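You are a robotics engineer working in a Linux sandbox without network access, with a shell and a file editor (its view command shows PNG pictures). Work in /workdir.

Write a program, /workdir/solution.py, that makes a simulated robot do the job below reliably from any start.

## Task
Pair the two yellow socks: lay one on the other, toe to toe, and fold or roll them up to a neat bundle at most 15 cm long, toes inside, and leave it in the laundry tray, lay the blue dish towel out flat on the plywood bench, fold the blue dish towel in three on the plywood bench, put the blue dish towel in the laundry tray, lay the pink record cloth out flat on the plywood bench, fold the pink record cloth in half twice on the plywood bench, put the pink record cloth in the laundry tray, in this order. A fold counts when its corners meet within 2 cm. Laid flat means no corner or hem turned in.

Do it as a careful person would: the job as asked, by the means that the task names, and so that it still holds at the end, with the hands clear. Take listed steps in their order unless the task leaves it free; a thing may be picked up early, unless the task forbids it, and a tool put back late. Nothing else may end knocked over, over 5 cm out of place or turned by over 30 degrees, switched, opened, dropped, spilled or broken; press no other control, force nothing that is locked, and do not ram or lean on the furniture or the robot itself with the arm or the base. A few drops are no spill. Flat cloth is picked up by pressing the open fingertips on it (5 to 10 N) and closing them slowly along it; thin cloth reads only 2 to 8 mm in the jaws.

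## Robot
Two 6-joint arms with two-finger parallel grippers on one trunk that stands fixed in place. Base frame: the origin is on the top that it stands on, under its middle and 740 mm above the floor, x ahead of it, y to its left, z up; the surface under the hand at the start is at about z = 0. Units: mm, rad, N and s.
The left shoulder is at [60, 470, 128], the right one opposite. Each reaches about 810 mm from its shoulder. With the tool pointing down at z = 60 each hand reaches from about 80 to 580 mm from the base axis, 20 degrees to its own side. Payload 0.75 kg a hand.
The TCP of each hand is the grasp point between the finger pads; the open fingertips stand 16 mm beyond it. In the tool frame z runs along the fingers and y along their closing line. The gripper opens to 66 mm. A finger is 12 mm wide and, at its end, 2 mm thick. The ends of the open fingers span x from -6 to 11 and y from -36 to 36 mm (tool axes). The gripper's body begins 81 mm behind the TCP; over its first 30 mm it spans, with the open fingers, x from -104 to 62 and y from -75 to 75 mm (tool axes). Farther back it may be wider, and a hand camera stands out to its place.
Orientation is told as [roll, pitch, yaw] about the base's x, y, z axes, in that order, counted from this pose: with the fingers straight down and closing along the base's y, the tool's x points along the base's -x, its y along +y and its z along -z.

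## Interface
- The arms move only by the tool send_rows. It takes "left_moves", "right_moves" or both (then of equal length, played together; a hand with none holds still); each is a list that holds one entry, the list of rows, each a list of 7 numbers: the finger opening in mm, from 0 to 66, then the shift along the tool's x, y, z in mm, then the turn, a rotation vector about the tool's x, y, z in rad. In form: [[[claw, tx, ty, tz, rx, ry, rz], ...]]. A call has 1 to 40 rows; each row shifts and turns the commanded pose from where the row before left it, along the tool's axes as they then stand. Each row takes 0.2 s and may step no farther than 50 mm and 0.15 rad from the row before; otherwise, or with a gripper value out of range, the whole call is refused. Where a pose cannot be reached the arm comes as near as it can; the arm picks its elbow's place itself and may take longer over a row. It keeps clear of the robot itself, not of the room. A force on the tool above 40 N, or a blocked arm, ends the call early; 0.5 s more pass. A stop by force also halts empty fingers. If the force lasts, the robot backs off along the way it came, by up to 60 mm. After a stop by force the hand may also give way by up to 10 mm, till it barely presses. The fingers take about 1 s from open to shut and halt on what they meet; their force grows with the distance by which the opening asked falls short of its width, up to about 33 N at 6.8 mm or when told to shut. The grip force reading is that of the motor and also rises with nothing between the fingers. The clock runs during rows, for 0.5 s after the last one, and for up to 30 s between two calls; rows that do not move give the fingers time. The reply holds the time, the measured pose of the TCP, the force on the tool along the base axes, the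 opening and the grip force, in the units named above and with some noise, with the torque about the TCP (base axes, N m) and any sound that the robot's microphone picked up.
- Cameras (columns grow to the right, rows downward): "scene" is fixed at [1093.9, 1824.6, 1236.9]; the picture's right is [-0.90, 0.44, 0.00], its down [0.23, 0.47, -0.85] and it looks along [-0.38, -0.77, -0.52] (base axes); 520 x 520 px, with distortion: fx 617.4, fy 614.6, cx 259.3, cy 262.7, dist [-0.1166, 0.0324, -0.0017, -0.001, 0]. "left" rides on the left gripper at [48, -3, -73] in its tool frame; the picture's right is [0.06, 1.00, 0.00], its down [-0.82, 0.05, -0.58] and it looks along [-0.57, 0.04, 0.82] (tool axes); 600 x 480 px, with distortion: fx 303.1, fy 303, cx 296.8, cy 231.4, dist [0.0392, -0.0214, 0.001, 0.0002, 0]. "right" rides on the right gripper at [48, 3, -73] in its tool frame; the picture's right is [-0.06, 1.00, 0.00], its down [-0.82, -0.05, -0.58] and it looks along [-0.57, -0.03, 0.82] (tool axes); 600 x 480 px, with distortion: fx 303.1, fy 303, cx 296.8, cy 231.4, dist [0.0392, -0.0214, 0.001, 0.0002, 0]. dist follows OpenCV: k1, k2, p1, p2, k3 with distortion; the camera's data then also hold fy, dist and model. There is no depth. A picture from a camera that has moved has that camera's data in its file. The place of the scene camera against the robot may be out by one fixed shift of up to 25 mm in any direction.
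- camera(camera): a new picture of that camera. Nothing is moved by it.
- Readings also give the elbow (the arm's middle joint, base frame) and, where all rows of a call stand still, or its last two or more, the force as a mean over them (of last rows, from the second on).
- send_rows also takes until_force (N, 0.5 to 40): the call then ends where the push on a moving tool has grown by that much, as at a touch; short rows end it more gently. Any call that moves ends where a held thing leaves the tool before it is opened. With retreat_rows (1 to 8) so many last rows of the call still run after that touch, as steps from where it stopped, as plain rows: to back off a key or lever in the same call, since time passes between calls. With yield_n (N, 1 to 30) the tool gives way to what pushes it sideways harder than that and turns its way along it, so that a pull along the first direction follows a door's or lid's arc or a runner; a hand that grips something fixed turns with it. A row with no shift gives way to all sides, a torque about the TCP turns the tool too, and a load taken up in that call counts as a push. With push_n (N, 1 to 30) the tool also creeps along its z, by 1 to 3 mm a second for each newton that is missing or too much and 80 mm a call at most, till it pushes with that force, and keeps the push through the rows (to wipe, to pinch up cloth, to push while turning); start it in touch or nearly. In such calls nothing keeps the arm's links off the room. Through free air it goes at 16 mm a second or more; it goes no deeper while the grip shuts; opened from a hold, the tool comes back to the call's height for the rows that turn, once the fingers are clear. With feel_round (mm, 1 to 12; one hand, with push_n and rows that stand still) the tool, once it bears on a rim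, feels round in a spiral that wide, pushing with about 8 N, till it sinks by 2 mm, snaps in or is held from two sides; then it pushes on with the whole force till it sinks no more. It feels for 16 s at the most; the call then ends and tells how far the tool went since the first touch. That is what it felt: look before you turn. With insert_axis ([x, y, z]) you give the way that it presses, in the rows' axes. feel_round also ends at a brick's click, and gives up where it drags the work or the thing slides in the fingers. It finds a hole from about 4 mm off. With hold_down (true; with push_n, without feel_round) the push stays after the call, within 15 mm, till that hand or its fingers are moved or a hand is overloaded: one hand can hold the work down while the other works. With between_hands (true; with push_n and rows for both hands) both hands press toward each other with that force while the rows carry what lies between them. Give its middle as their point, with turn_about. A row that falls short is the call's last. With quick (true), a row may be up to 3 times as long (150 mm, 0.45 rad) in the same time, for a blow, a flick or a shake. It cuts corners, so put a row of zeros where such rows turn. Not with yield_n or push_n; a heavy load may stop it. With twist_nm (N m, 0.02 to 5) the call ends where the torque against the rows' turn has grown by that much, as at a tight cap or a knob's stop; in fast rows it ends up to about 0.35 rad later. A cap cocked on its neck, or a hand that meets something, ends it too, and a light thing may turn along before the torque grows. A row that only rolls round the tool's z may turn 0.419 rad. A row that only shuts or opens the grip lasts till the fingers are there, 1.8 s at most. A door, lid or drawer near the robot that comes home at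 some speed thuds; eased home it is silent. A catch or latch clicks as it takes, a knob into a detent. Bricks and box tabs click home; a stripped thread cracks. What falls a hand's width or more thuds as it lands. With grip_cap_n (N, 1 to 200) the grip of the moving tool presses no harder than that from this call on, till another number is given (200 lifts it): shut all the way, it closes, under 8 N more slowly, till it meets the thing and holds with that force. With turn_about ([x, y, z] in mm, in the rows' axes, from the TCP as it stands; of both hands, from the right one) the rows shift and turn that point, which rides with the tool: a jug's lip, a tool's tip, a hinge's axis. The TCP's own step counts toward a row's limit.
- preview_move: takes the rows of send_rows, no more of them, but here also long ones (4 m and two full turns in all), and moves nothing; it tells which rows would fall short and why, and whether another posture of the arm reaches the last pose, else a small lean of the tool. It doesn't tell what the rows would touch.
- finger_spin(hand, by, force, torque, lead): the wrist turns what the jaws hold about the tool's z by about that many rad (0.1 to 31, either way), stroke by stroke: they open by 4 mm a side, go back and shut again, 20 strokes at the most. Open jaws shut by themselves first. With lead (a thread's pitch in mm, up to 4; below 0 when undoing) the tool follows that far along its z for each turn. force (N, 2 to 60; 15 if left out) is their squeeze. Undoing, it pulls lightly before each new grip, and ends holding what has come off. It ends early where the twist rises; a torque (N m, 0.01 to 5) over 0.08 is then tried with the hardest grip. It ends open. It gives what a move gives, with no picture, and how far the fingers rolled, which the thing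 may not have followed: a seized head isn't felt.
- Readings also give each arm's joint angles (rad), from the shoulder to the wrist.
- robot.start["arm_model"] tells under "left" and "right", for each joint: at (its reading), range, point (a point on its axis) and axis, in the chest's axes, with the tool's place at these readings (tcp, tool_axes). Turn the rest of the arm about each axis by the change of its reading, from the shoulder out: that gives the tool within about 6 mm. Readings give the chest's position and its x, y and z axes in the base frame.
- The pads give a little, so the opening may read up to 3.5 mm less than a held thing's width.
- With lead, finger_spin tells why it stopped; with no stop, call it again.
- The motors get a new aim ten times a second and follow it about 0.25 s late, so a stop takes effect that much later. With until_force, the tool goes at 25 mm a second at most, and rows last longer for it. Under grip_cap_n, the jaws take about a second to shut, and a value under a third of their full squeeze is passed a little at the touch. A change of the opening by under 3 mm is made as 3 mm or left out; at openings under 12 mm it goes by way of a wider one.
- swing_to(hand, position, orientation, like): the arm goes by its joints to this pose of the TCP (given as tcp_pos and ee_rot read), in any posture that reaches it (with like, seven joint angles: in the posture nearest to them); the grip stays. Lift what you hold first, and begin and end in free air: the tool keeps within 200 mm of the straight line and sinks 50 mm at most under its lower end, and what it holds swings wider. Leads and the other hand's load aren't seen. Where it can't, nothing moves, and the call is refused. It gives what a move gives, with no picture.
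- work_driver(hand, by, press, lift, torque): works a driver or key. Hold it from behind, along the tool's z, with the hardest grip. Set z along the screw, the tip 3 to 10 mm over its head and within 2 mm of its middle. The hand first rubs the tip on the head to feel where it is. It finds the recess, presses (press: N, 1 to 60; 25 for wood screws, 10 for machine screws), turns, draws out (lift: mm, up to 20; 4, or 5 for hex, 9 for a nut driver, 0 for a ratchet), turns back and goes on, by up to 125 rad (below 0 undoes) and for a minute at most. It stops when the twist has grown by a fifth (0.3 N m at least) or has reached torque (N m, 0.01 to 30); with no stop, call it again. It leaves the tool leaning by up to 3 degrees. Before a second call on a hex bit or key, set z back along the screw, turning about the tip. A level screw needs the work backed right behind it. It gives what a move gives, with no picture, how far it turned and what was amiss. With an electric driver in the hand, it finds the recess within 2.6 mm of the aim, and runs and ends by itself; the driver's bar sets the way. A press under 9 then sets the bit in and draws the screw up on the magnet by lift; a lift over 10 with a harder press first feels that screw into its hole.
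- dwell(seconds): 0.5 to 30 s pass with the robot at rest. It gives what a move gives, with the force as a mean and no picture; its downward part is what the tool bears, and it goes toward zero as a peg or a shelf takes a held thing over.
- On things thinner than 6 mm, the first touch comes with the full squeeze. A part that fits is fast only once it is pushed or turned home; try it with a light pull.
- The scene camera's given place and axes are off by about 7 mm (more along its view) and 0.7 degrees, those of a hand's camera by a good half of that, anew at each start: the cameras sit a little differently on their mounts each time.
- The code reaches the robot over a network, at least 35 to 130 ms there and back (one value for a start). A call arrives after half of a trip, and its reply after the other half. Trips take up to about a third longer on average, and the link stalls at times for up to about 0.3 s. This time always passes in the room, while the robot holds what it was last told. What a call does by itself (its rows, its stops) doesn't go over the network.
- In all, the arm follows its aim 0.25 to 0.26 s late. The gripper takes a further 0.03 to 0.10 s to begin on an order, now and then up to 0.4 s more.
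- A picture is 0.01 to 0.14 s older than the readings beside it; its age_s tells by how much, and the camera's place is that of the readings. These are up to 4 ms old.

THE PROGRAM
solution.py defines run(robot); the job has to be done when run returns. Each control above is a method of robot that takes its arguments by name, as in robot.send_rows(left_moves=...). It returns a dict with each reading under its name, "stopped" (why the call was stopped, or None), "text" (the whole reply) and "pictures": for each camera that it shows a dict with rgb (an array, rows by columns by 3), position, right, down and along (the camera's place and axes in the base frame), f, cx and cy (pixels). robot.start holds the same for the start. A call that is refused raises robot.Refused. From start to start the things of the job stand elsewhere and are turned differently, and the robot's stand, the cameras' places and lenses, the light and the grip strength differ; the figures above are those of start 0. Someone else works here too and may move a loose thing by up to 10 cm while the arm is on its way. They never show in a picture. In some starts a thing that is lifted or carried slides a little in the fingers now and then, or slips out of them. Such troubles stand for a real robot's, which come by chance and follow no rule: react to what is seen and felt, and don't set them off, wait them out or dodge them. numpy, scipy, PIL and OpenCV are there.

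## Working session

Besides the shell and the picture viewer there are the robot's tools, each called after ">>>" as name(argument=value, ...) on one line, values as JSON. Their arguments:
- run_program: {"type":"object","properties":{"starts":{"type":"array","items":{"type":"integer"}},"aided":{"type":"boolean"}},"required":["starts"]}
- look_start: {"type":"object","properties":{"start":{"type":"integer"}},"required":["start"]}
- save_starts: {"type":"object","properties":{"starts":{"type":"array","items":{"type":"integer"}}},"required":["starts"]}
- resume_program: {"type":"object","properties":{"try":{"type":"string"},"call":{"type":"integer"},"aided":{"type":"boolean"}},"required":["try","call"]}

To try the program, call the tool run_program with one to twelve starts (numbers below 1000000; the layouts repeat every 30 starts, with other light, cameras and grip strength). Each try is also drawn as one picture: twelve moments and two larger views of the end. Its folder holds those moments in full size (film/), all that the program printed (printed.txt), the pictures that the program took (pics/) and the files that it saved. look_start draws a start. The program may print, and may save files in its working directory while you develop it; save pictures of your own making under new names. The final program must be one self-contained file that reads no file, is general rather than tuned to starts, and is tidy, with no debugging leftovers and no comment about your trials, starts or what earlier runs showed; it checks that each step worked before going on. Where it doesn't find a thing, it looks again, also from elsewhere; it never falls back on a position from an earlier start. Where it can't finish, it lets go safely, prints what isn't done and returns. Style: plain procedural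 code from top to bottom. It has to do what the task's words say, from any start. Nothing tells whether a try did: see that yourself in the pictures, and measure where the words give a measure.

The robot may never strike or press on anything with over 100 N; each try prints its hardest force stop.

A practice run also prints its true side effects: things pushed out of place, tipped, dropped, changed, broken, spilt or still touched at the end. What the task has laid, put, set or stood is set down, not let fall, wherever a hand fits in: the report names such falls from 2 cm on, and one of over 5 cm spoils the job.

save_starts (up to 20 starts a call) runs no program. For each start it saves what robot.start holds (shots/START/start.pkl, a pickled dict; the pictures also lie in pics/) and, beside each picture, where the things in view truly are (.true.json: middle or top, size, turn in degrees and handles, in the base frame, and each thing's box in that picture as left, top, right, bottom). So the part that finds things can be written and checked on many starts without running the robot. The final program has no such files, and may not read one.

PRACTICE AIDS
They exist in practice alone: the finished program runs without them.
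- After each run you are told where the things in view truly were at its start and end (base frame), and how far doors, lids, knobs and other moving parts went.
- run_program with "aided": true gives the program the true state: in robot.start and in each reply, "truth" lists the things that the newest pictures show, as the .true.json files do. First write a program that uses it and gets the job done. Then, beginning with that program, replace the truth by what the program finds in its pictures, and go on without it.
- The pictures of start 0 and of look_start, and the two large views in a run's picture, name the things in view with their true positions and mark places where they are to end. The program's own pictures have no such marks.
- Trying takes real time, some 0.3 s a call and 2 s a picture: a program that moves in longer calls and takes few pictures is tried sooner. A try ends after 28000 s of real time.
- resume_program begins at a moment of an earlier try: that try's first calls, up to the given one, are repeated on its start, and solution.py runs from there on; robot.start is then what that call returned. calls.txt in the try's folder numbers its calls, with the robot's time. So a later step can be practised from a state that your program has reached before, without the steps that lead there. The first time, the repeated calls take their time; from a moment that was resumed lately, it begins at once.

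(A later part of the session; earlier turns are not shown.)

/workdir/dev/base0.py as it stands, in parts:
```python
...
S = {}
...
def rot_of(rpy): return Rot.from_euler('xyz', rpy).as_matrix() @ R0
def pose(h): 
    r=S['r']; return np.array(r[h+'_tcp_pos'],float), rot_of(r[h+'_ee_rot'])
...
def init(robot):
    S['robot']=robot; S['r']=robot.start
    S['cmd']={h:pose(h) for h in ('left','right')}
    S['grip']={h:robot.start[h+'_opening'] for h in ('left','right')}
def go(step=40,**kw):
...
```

>>> run_program(starts=[0], aided=true)

```text
start 0: the program ran to its end; ended at 11 s after 16 calls; force stops 0; side effects: none; picture: runs/003_start0/film.png
truly, at the start (base frame, mm): wash tray top [488.0, 440.0, 4.0], turned 85.0 degrees; yellow sock middle [526.0, 7.0, 3.0], its own corners (two of the hem, then the upper outer ends) [[625.0, -149.0, 7.0], [449.0, -27.0, 2.0], [474.0, 195.0, 3.0], [548.0, 182.0, 6.0]], the middle of its top edge [546.0, -15.0, 3.0], 100% lying open; yellow sock middle [224.0, 130.0, 14.0], its own corners (two of the hem, then the upper outer ends) [[176.0, 158.0, 8.0], [275.0, 104.0, 1.0], [292.0, 151.0, 2.0], [279.0, 89.0, 13.0]], the middle of its top edge [192.0, 120.0, 22.0], 37% lying open; blue dish towel middle [578.0, -303.0, 24.0], its own corners [[550.0, -447.0, 1.0], [510.0, -336.0, 1.0], [518.0, -180.0, 1.0], [544.0, -315.0, 45.0]], 21% lying open; plywood bench top [310.0, 50.0, 0.0], turned 90.0 degrees; pink record cloth middle [371.0, -283.0, 16.0], its own corners [[416.0, -369.0, 1.0], [390.0, -295.0, 1.0], [405.0, -178.0, 1.0], [388.0, -298.0, 36.0]], 28% lying open; laundry tray middle [488.0, 440.0, 18.0], turned 85.0 degrees
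truly, at the end (base frame, mm): wash tray top [488.0, 440.0, 4.0], turned 85.0 degrees; yellow sock middle [526.0, 7.0, 3.0], its own corners (two of the hem, then the upper outer ends) [[625.0, -149.0, 7.0], [449.0, -27.0, 2.0], [474.0, 195.0, 3.0], [548.0, 182.0, 6.0]], the middle of its top edge [546.0, -15.0, 3.0], 100% lying open; yellow sock middle [224.0, 130.0, 14.0], its own corners (two of the hem, then the upper outer ends) [[176.0, 158.0, 8.0], [275.0, 104.0, 1.0], [292.0, 151.0, 2.0], [279.0, 89.0, 13.0]], the middle of its top edge [192.0, 120.0, 22.0], 37% lying open; blue dish towel middle [578.0, -303.0, 24.0], its own corners [[550.0, -447.0, 1.0], [510.0, -336.0, 1.0], [518.0, -180.0, 1.0], [544.0, -315.0, 45.0]], 21% lying open; plywood bench top [310.0, 50.0, 0.0], turned 90.0 degrees; pink record cloth middle [371.0, -283.0, 16.0], its own corners [[416.0, -369.0, 1.0], [390.0, -295.0, 1.0], [405.0, -178.0, 1.0], [388.0, -298.0, 36.0]], 28% lying open; laundry tray middle [488.0, 440.0, 18.0], turned 85.0 degrees
ght_elbow', "left joints allow a turn about the tool's z of", "right joints allow a turn about the tool's z of", 'chest position', 'chest axes', 'truth', 'pictures'])
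go n=1 real=1.6 t=1.5 stop=None pics=[]
    left [347.8, 397.9, 286.7] [0.004, 0.012, 0.0] F [2.2, -1.1, 0.3] op 66.0 0.1 cmd [347.7 398.2 286.8]
    right [395.6, -470.1, 203.5] [-0.002, 0.014, 0.005] F [2.2, 0.7, 1.2] op 66.0 0.1 cmd [ 395.5 -470.1  203.5]
go n=3 real=1.8 t=2.7 stop=None pics=[]
    left [445.2, 398.2, 285.9] [0.001, 0.014, 0.0] F [-6.4, 0.2, -5.3] op 66.0 0.0 cmd [447.7 398.2 286.8]
    right [492.4, -469.8, 204.2] [-0.002, 0.012, 0.005] F [-6.2, 1.0, -2.7] op 66.0 0.1 cmd [ 495.5 -470.1  203.5]
go n=3 real=2.6 t=3.9 stop=None pics=[]
    left [350.9, 398.9, 285.9] [0.003, 0.016, 0.002] F [5.5, -0.7, 3.3] op 66.0 0.1 cmd [347.7 398.2 286.8]
    right [398.6, -470.0, 200.4] [-0.002, 0.019, 0.006] F [5.6, 0.3, 1.2] op 66.0 0.0 cmd [ 395.5 -470.1  203.5]
go n=8 real=3.2 t=5.4 stop=None pics=[]
    left [337.0, 288.7, 321.0] [0.054, 0.286, -0.373] F [-6.7, 3.9, -5.1] op 66.0 0.1 cmd [330. 200. 350.]
    right [353.9, -304.4, 293.8] [-0.054, 0.314, 0.422] F [-6.2, -3.6, -2.8] op 66.0 0.2 cmd [ 330. -200.  350.]
cam left 2.4 ['stopped', 'text', 'taken', 'truth', 'pictures']
taken
cam right 1.4 ['stopped', 'text', 'taken', 'truth', 'pictures']
go n=1 real=2.8 t=7.1 stop=None pics=[]
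    left [337.1, 288.2, 321.1] [0.049, 0.286, -0.379] F [-5.3, 3.1, -3.8] op 0.0 25.2 cmd [330. 200. 350.]
    right [354.3, -304.2, 294.6] [-0.054, 0.316, 0.422] F [-4.0, -2.9, -2.7] op 0.0 24.6 cmd [ 330. -200.  350.]
cam left 1.2 ['stopped', 'text', 'taken', 'truth', 'pictures']
cam right 1.1 ['stopped', 'text', 'taken', 'truth', 'pictures']
go n=7 real=3.2 t=8.6 stop=None pics=[]
    left [443.2, 239.6, 275.4] [0.051, 0.189, -0.388] F [-10.5, 5.6, -5.4] op 66.0 0.1 cmd [500.  50. 200.]
    right [445.6, -395.9, 224.3] [-0.009, 0.194, 0.148] F [0.5, 0.3, 2.3] op 66.0 0.0 cmd [ 500. -330.  200.]
cam left 1.3 ['stopped', 'text', 'taken', 'truth', 'pictures']
cam right 1.1 ['stopped', 'text', 'taken', 'truth', 'pictures']
go n=8 real=5.7 t=10.9 stop=None pics=[]
    left [176.6, 217.9, 191.5] [0.075, -0.094, -0.601] F [1.6, -5.4, 1.8] op 66.0 0.0 cmd [230. 110. 150.]
    right [333.3, -339.3, 158.2] [-0.033, -0.084, 0.459] F [4.7, 1.7, 1.3] op 66.0 0.0 cmd [ 380. -280.  150.]
cam left 2.6 ['stopped', 'text', 'taken', 'truth', 'pictures']
cam right 1.4 ['stopped', 'text', 'taken', 'truth', 'pictures']
```

```bash
cd /workdir; ls -R runs | head -60; cat runs/003_start0/calls.txt | cut -c1-600; head -c 7000 runs/003_start0/printed.txt | tail -c 5000
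```

```text
runs:
003_start0

runs/003_start0:
calls.txt
film
film.png
log.pkl
pics
printed.txt
solution.py

runs/003_start0/film:
00_0s.png
01_0s.png
02_5s.png
03_5s.png
04_5s.png
05_5s.png
06_11s.png
07_11s.png
08_11s.png
09_11s.png
10_11s.png
11_11s.png

runs/003_start0/pics:
000_left.json
000_left.png
000_right.json
000_right.png
000_scene.json
000_scene.png
007_left.json
007_left.png
008_right.json
008_right.png
010_left.json
010_left.png
011_right.json
011_right.png
013_left.json
013_left.png
014_right.json
014_right.png
017_left.json
017_left.png
018_right.json
018_right.png
1 0.8 s send_rows
2 1.5 s send_rows
3 2.7 s send_rows
4 3.9 s send_rows
5 5.4 s send_rows
6 5.5 s camera
7 5.5 s camera
8 7.1 s send_rows
9 7.2 s camera
10 7.2 s camera
11 8.6 s send_rows
12 8.6 s camera
13 8.7 s camera
14 10.9 s send_rows
15 10.9 s camera
16 11.0 s camera
wn_corners': [[176.0, 158.0, 8.0], [275.0, 104.0, 1.0], [292.0, 151.0, 2.0], [279.0, 89.0, 13.0]], 'lies_open': 0.37, 'neck': [192.0, 120.0, 22.0]}, {'name': 'blue dish towel', 'centre': [578.0, -303.0, 24.0], 'corners': [[531.0, -438.0, 14.0], [550.0, -447.0, 1.0], [622.0, -230.0, 2.0], [518.0, -180.0, 1.0]], 'top_z': 71.0, 'own_corners': [[550.0, -447.0, 1.0], [510.0, -336.0, 1.0], [518.0, -180.0, 1.0], [544.0, -315.0, 45.0]], 'lies_open': 0.21}, {'name': 'plywood bench', 'top': [310.0, 50.0, 0.0], 'size': [1190.0, 790.0], 'yaw': 90.0}, {'name': 'pink record cloth', 'centre': [371.0, -283.0, 16.0], 'corners': [[325.0, -346.0, 11.0], [416.0, -369.0, 1.0], [433.0, -193.0, 1.0], [364.0, -179.0, 17.0]], 'top_z': 55.0, 'own_corners': [[416.0, -369.0, 1.0], [390.0, -295.0, 1.0], [405.0, -178.0, 1.0], [388.0, -298.0, 36.0]], 'lies_open': 0.28}, {'name': 'laundry tray', 'centre': [488.0, 440.0, 18.0], 'size': [320.0, 350.0, 35.0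], 'yaw': 85.0, 'tilt': 0, 'foot_top_z': [0.0, 35.0]}]
go n=1 real=1.8 t=0.8 stop=None pics=[]
    left [347.8, 397.9, 286.7] [0.004, 0.012, 0.0] F [1.3, -0.9, 0.6] op 66.0 0.0 cmd [347.7 398.2 286.8]
    right [395.6, -470.1, 203.5] [-0.002, 0.014, 0.005] F [1.2, -0.7, 1.6] op 66.0 0.0 cmd [ 395.5 -470.1  203.5]
time_s: 0.8
left_tcp_pos: [347.8, 397.9, 286.7]
left_ee_rot: [0.004, 0.012, 0.0]
left_contact_force: [1.3, -0.9, 0.6]
left_mean force: [1.04, -0.36, 1.41]
left_moment: [0.14, 0.11, 0.03]
left_opening: 66.0
left_gripper_force: 0.0
left_joint angles: [0.246, -0.183, 0.0, 1.578, 0.0, 1.759, 0.246]
left_elbow: [64.0, 469.0, 434.0]
right_tcp_pos: [395.6, -470.1, 203.5]
right_ee_rot: [-0.002, 0.014, 0.005]
right_contact_force: [1.2, -0.7, 1.6]
right_mean force: [0.97, 0.13, 0.95]
right_moment: [0.04, 0.19, -0.04]
right_opening: 66.0
right_gripper_force: 0.0
right_joint angles: [0.002, -0.066, 0.0, 1.731, -0.002, 1.491, -0.003]
right_elbow: [100.1, -470.0, 430.9]
left joints allow a turn about the tool's z of: [3.316, -2.793]
right joints allow a turn about the tool's z of: [2.967, -2.967]
chest position: [0.0, 0.2, 128.0]
chest axes: [[1.0, 0.0, 0.0], [0.0, 1.0, 0.0], [0.0, 0.0, 1.0]]
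dict_keys(['stopped', 'text', 'time_s', 'left_tcp_pos', 'left_ee_rot', 'left_contact_force', 'left_mean force', 'left_moment', 'left_opening', 'left_gripper_force', 'left_joint angles', 'left_elbow', 'right_tcp_pos', 'right_ee_rot', 'right_contact_force', 'right_mean force', 'right_moment', 'right_opening', 'right_gripper_force', 'right_joint angles', 'right_elbow', "left joints allow a turn about the tool's z of", "right joints allow a turn about the tool's z of", 'chest position', 'chest axes', 'truth', 'pictures'])
go n=1 real=1.6 t=1.5 stop=None pics=[]
    left [347.8, 397.9, 286.7] [0.004, 0.012, 0.0] F [2.2, -1.1, 0.3] op 66.0 0.1 cmd [347.7 398.2 286.8]
    right [395.6, -470.1, 203.5] [-0.002, 0.014, 0.005] F [2.2, 0.7, 1.2] op 66.0 0.1 cmd [ 395.5 -470.1  203.5]
go n=3 real=1.8 t=2.7 stop=None pics=[]
    left [445.2, 398.2, 285.9] [0.001, 0.014, 0.0] F [-6.4, 0.2, -5.3] op 66.0 0.0 cmd [447.7 398.2 286.8]
    right [492.4, -469.8, 204.2] [-0.002, 0.012, 0.005] F [-6.2, 1.0, -2.7] op 66.0 0.1 cmd [ 495.5 -470.1  203.5]
go n=3 real=2.6 t=3.9 stop=None pics=[]
    left [350.9, 398.9, 285.9] [0.003, 0.016, 0.002] F [5.5, -0.7, 3.3] op 66.0 0.1 cmd [347.7 398.2 286.8]
    right [398.6, -470.0, 200.4] [-0.002, 0.019, 0.006] F [5.6, 0.3, 1.2] op 66.0 0.0 cmd [ 395.5 -470.1  203.5]
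go n=8 real=3.2 t=5.4 stop=None pics=[]
    left [337.0, 288.7, 321.0] [0.054, 0.286, -0.373] F [-6.7, 3.9, -5.1] op 66.0 0.1 cmd [330. 200. 350.]
    right [353.9, -304.4, 293.8] [-0.054, 0.314, 0.422] F [-6.2, -3.6, -2.8] op 66.0 0.2 cmd [ 330. -200.  350.]
cam left 2.4 ['stopped', 'text', 'taken', 'truth', 'pictures']
taken
cam right 1.4 ['stopped', 'text', 'taken', 'truth', 'pictures']
go n=1 real=2.8 t=7.1 stop=None pics=[]
    left [337.1, 288.2, 321.1] [0.049, 0.286, -0.379] F [-5.3, 3.1, -3.8] op 0.0 25.2 cmd [330. 200. 350.]
    right [354.3, -304.2, 294.6] [-0.054, 0.316, 0.422] F [-4.0, -2.9, -2.7] op 0.0 24.6 cmd [ 330. -200.  350.]
cam left 1.2 ['stopped', 'text', 'taken', 'truth', 'pictures']
cam right 1.1 ['stopped', 'text', 'taken', 'truth', 'pictures']
go n=7 real=3.2 t=8.6 stop=None pics=[]
    left [443.2, 239.6, 275.4] [0.051, 0.189, -0.388] F [-10.5, 5.6, -5.4] op 66.0 0.1 cmd [500.  50. 200.]
    right [445.6, -395.9, 224.3] [-0.009, 0.194, 0.148] F [0.5, 0.3, 2.3] op 66.0 0.0 cmd [ 500. -330.  200.]
cam left 1.3 ['stopped', 'text', 'taken', 'truth', 'pictures']
cam right 1.1 ['stopped', 'text', 'taken', 'truth', 'pictures']
go n=8 real=5.7 t=10.9 stop=None pics=[]
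    left [176.6, 217.9, 191.5] [0.075, -0.094, -0.601] F [1.6, -5.4, 1.8] op 66.0 0.0 cmd [230. 110. 150.]
    right [333.3, -339.3, 158.2] [-0.033, -0.084, 0.459] F [4.7, 1.7, 1.3] op 66.0 0.0 cmd [ 380. -280.  150.]
cam left 2.6 ['stopped', 'text', 'taken', 'truth', 'pictures']
cam right 1.4 ['stopped', 'text', 'taken', 'truth', 'pictures']
```

View /workdir/runs/003_start0/film.png

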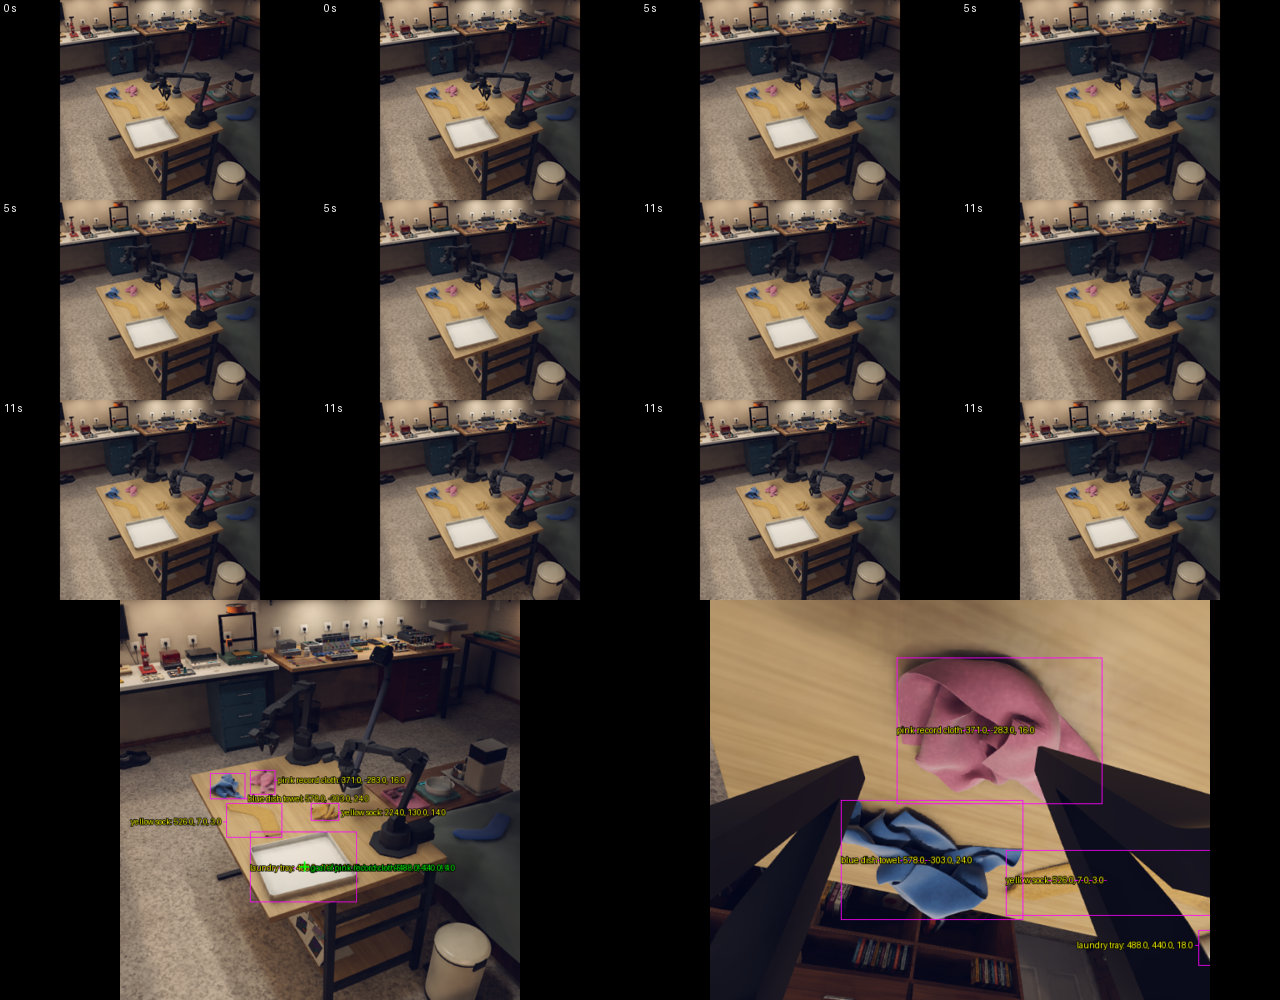

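```bash
cd /workdir; cat dev/base0.py > solution.py; cat >> solution.py <<'E'
def run(robot):
    init(robot)
    r=go(left=([330,200,350],rot_of([0,0.5,-0.7]),66),right=([330,-200,350],rot_of([0,0.5,0.7]),66))
    print(r['text']); print([k for k in r])
    init2=lambda: S.update(cmd={h:pose(h) for h in ('left','right')})
    init2()
    r=go(left=([330,200,350],rot_of([0,0.5,-0.7]),66))
    print(r['text'])
    r=go(right=([330,-200,350],rot_of([0,0.5,0.7]),66))
    print(r['text'])
    t=time.time()
    r=robot.preview_move(left_moves=[[[66,0,-300,100,0,0,0],[66,-300,0,0,0,0,0],[66,-300,0,0,0,0,0]]]); print(r, time.time()-t)
    print([m for m in dir(robot) if not m.startswith('_')])
E
```

```text
(no output)
```

>>> run_program(starts=[0])

```text
start 0: the program ran to its end; ended at 3 s after 4 calls; force stops 0; side effects: none; picture: runs/004_start0/film.png
truly, at the start (base frame, mm): wash tray top [488.0, 440.0, 4.0], turned 85.0 degrees; yellow sock middle [526.0, 7.0, 3.0], its own corners (two of the hem, then the upper outer ends) [[625.0, -149.0, 7.0], [449.0, -27.0, 2.0], [474.0, 195.0, 3.0], [548.0, 182.0, 6.0]], the middle of its top edge [546.0, -15.0, 3.0], 100% lying open; yellow sock middle [224.0, 130.0, 14.0], its own corners (two of the hem, then the upper outer ends) [[176.0, 158.0, 8.0], [275.0, 104.0, 1.0], [292.0, 151.0, 2.0], [279.0, 89.0, 13.0]], the middle of its top edge [192.0, 120.0, 22.0], 37% lying open; blue dish towel middle [578.0, -303.0, 24.0], its own corners [[550.0, -447.0, 1.0], [510.0, -336.0, 1.0], [518.0, -180.0, 1.0], [544.0, -315.0, 45.0]], 21% lying open; plywood bench top [310.0, 50.0, 0.0], turned 90.0 degrees; pink record cloth middle [371.0, -283.0, 16.0], its own corners [[416.0, -369.0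, 1.0], [390.0, -295.0, 1.0], [405.0, -178.0, 1.0], [388.0, -298.0, 36.0]], 28% lying open; laundry tray middle [488.0, 440.0, 18.0], turned 85.0 degrees
truly, at the end (base frame, mm): wash tray top [488.0, 440.0, 4.0], turned 85.0 degrees; yellow sock middle [526.0, 7.0, 3.0], its own corners (two of the hem, then the upper outer ends) [[625.0, -149.0, 7.0], [449.0, -27.0, 2.0], [474.0, 195.0, 3.0], [548.0, 182.0, 6.0]], the middle of its top edge [546.0, -15.0, 3.0], 100% lying open; yellow sock middle [224.0, 130.0, 14.0], its own corners (two of the hem, then the upper outer ends) [[176.0, 158.0, 8.0], [275.0, 104.0, 1.0], [292.0, 151.0, 2.0], [279.0, 89.0, 13.0]], the middle of its top edge [192.0, 120.0, 22.0], 37% lying open; blue dish towel middle [578.0, -303.0, 24.0], its own corners [[550.0, -447.0, 1.0], [510.0, -336.0, 1.0], [518.0, -180.0, 1.0], [544.0, -315.0, 45.0]], 21% lying open; plywood bench top [310.0, 50.0, 0.0], turned 90.0 degrees; pink record cloth middle [371.0, -283.0, 16.0], its own corners [[416.0, -369.0, 1.0], [390.0, -295.0, 1.0], [405.0, -178.0, 1.0], [388.0, -298.0, 36.0]], 28% lying open; laundry tray middle [488.0, 440.0, 18.0], turned 85.0 degrees
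2.3
left_tcp_pos: [336.5, 287.6, 320.9]
left_ee_rot: [0.051, 0.286, -0.375]
left_contact_force: [-6.3, 5.2, -5.8]
left_moment: [-0.04, -0.13, 0.04]
left_opening: 66.0
left_gripper_force: 0.1
left_joint angles: [0.579, 0.154, 0.0, 1.089, 0.009, 2.192, 0.199]
left_elbow: [148.0, 412.7, 415.0]
left hand out of reach, approached as far as the arm can: row 1 (row 1: joint 5 at its end (1 is at the shoulder); short by 30.0 mm and 0.122 rad)
right_tcp_pos: [354.2, -301.9, 292.0]
right_ee_rot: [-0.052, 0.318, 0.424]
right_contact_force: [-6.2, -3.4, -4.5]
right_moment: [0.04, -0.17, 0.01]
right_opening: 66.0
right_gripper_force: 0.1
right_joint angles: [0.531, 0.171, 0.0, 1.169, -0.023, 2.122, 0.089]
right_elbow: [155.0, -414.0, 413.0]
left joints allow a turn about the tool's z of: [3.142, -2.793]
chest position: [0.0, 0.2, 128.0]
chest axes: [[1.0, 0.0, 0.0], [0.0, 1.0, 0.0], [0.0, 0.0, 1.0]]
go n=3 real=1.8 t=3.1 stop=None pics=[]
    left [336.6, 287.7, 320.9] [0.051, 0.286, -0.375] F [-5.4, 4.5, -4.5] op 66.0 0.0 cmd [330. 200. 350.]
    right [349.9, -285.1, 300.1] [-0.047, 0.349, 0.468] F [-6.6, -3.7, -4.4] op 66.0 0.1 cmd [ 330. -200.  350.]
time_s: 3.1
left_tcp_pos: [336.6, 287.7, 320.9]
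left_ee_rot: [0.051, 0.286, -0.375]
left_contact_force: [-5.4, 4.5, -4.5]
left_moment: [-0.02, -0.14, -0.04]
left_opening: 66.0
left_gripper_force: 0.0
left_joint angles: [0.579, 0.154, 0.0, 1.087, 0.009, 2.192, 0.199]
left_elbow: [148.0, 412.7, 415.0]
right_tcp_pos: [349.9, -285.1, 300.1]
right_ee_rot: [-0.047, 0.349, 0.468]
right_contact_force: [-6.6, -3.7, -4.4]
right_moment: [0.01, -0.19, -0.02]
right_opening: 66.0
right_gripper_force: 0.1
right_joint angles: [0.574, 0.22, 0.0, 1.082, -0.014, 2.192, 0.091]
right_elbow: [164.1, -403.0, 408.1]
right hand out of reach, approached as far as the arm can: row 1 (row 1: joint 5 at its end (1 is at the shoulder); short by 20.0 mm and 0.052 rad)
right joints allow a turn about the tool's z of: [2.967, -3.142]
chest position: [0.0, 0.2, 128.0]
chest axes: [[1.0, 0.0, 0.0], [0.0, 1.0, 0.0], [0.0, 0.0, 1.0]]
{'stopped': None, 'text': 'left hand would fall short: row 2, 3 (row 2: joint 5 at its end (1 is at the shoulder); short by 245.0 mm and 0.0 rad; no clear posture reaches the last pose from here)', 'left hand would fall short': 'row 2, 3 (row 2: joint 5 at its end (1 is at the shoulder); short by 245.0 mm and 0.0 rad; no clear posture reaches the last pose from here)', 'pictures': {}} 0.39213991165161133
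['Refused', 'start']
```

```bash
cd /workdir; which gcc cc g++ clang tcc; python3 -V; python3 -c "import numba" ; python3 -c "import matplotlib"; python3 -c "
import cv2,numpy as np
d='runs/003_start0/pics/'
a=[cv2.imread(d+n+'.png') for n in ['007_left','008_right','010_left','014_right','017_left','018_right']]
cv2.imwrite('pics/v.png',np.vstack([np.hstack(a[:3]),np.hstack(a[3:])]))"
```

```text
Python 3.13.15which: no gcc in (/usr/local/sbin:/usr/local/bin:/usr/sbin:/usr/bin:/sbin:/bin)
which: no cc in (/usr/local/sbin:/usr/local/bin:/usr/sbin:/usr/bin:/sbin:/bin)
which: no g++ in (/usr/local/sbin:/usr/local/bin:/usr/sbin:/usr/bin:/sbin:/bin)
which: no clang in (/usr/local/sbin:/usr/local/bin:/usr/sbin:/usr/bin:/sbin:/bin)
which: no tcc in (/usr/local/sbin:/usr/local/bin:/usr/sbin:/usr/bin:/sbin:/bin)
Traceback (most recent call last):
  File "<string>", line 1, in <module>
    import numba
ModuleNotFoundError: No module named 'numba'
Traceback (most recent call last):
  File "<string>", line 1, in <module>
    import matplotlib
ModuleNotFoundError: No module named 'matplotlib'
```

View /workdir/pics/v.png

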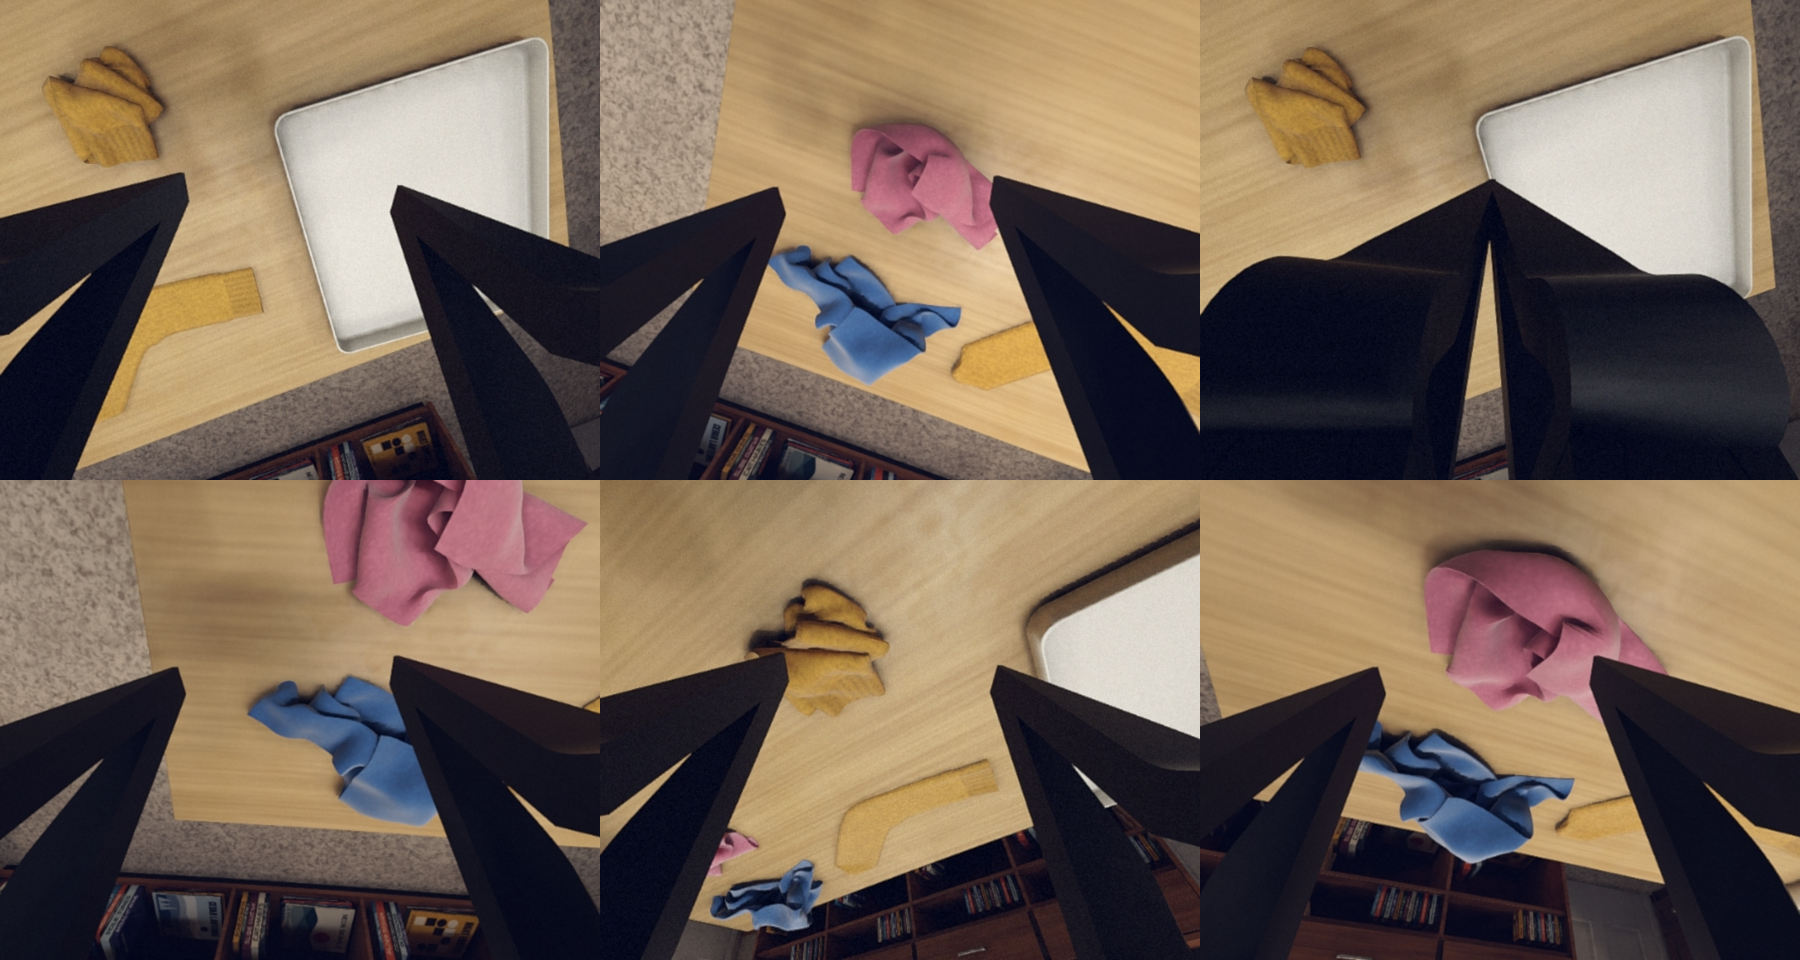

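```bash
cd /workdir; cat > dev/ov.py <<'E'
import pickle, numpy as np, cv2, sys
def proj(pic,P):
    R=np.array([pic['right'],pic['down'],pic['along']]); X=(np.asarray(P,float)-pic['position'])@R.T
    K=np.array([[pic['f'],0,pic['cx']],[0,pic['fy'],pic['cy']],[0,0,1]])
    uv=cv2.projectPoints(X.reshape(-1,1,3),np.zeros(3),np.zeros(3),K,np.array(pic['dist']))[0][:,0]
    ok=(X[:,2]>10)&(np.hypot(X[:,0],X[:,1])<1.6*X[:,2])
    return uv,ok
def rect(c,sz,yaw,z):
    a=np.radians(yaw);u=np.array([np.cos(a),np.sin(a),0]);v=np.array([-u[1],u[0],0])
    C=[np.array([c[0],c[1],z])+u*sz[0]/2*i+v*sz[1]/2*j for i,j in [(1,1),(1,-1),(-1,-1),(-1,1)]]
    return np.vstack([np.linspace(C[i],C[(i+1)%4],40) for i in range(4)])
def draw(pic,truth):
    im=pic['rgb'][:,:,::-1].copy()
    for t in truth:
        if t['name']=='plywood bench': P=rect(t['top'],t['size'],t['yaw'],0)
        elif t['name']=='laundry tray': P=rect(t['centre'],t['size'],t['yaw'],35)
        elif 'own_corners' in t: P=t['own_corners']
        else: continue
        uv,ok=proj(pic,P)
        for p in uv[ok]: cv2.circle(im,tuple(int(round(x)) for x in p),2,(0,255,0),-1)
    return im
if __name__=='__main__':
    L=pickle.load(open(sys.argv[1],'rb'))
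    a=[draw(l['pic'],l['truth']) for l in L]
    a=[a[i] for i in (0,1,4,5,6,7)]
    cv2.imwrite('pics/v.png',np.vstack([np.hstack(a[:3]),np.hstack(a[3:])]))
E
python3 dev/ov.py runs/003_start0/log.pkl
```

```text
(no output)
```

View /workdir/pics/v.png

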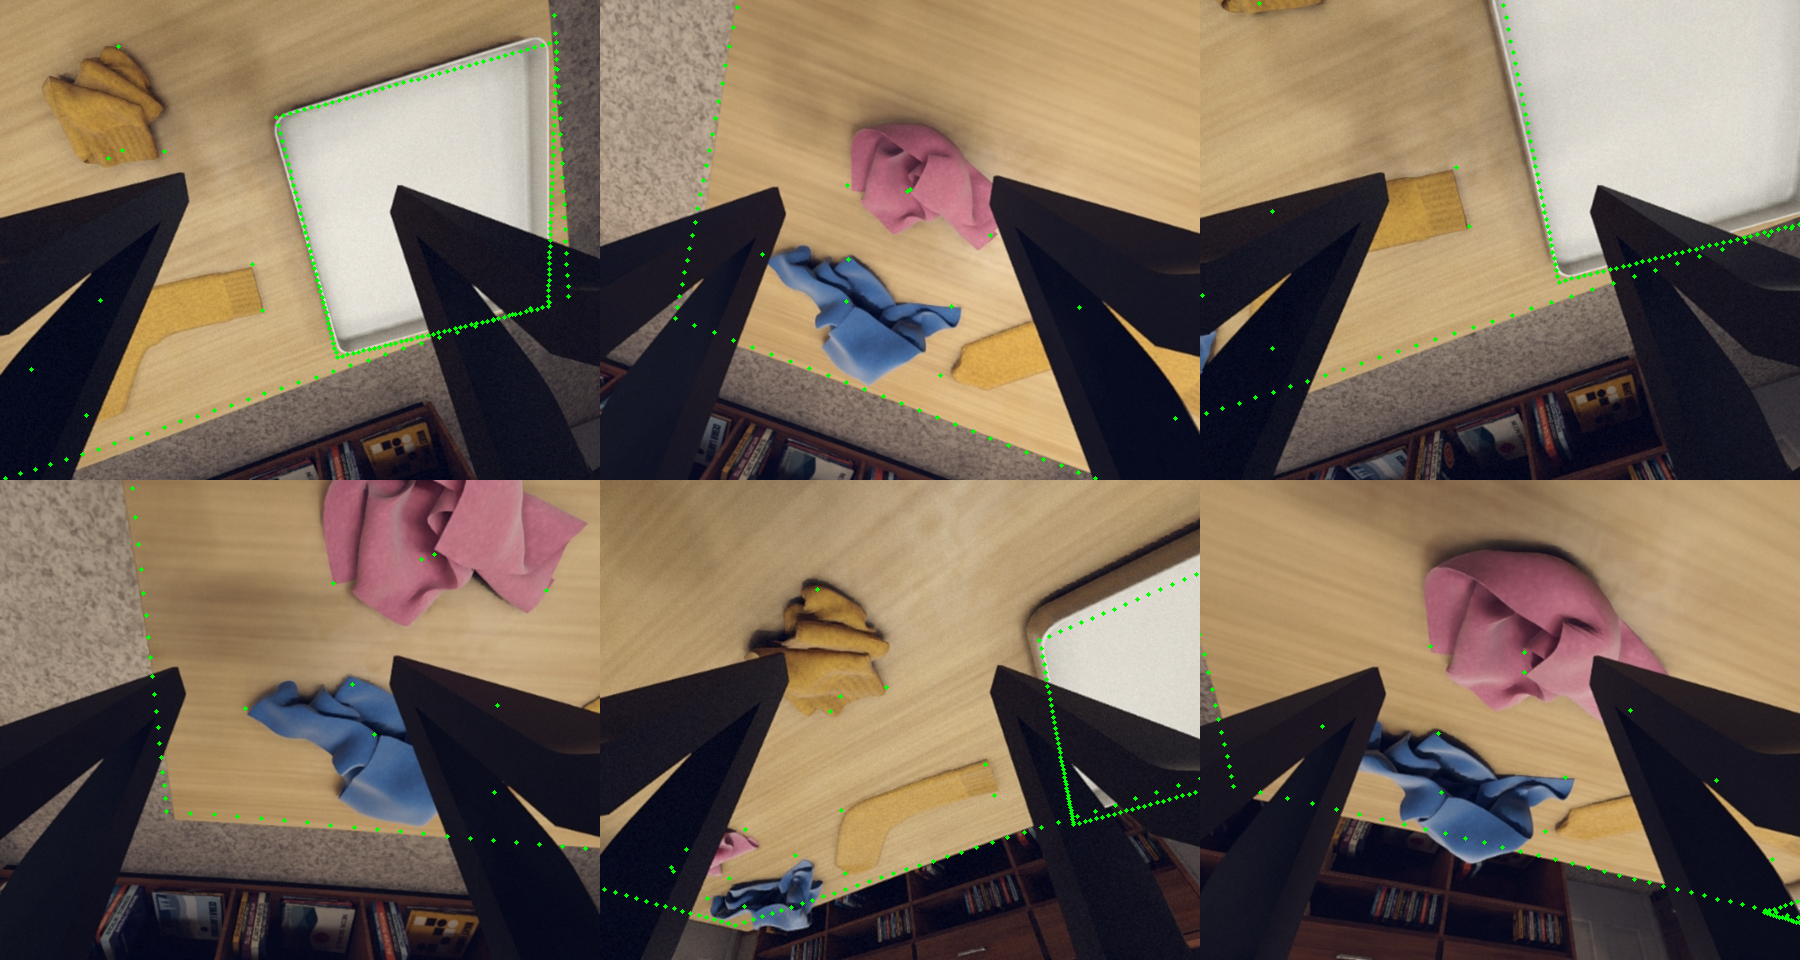

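```bash
cd /workdir; cat > dev/ov2.py <<'E'
import sys,json; sys.path.insert(0,'dev')
from ov import *
a=[]
for i in range(1,11):
    s=pickle.load(open(f'shots/{i}/start.pkl','rb'))
    for c in ('left','right'):
        t=json.load(open(f'shots/{i}/pics/000_{c}.true.json'))['things']+json.load(open(f'shots/{i}/pics/000_scene.true.json'))['things']
        a.append(cv2.resize(draw(s['pictures'][c],t)[:400],None,fx=0.75,fy=0.75,interpolation=cv2.INTER_AREA))
cv2.imwrite('pics/v.png',np.vstack([np.hstack(a[i:i+4]) for i in range(0,20,4)]))
E
python3 dev/ov2.py
```

```text
(no output)
```

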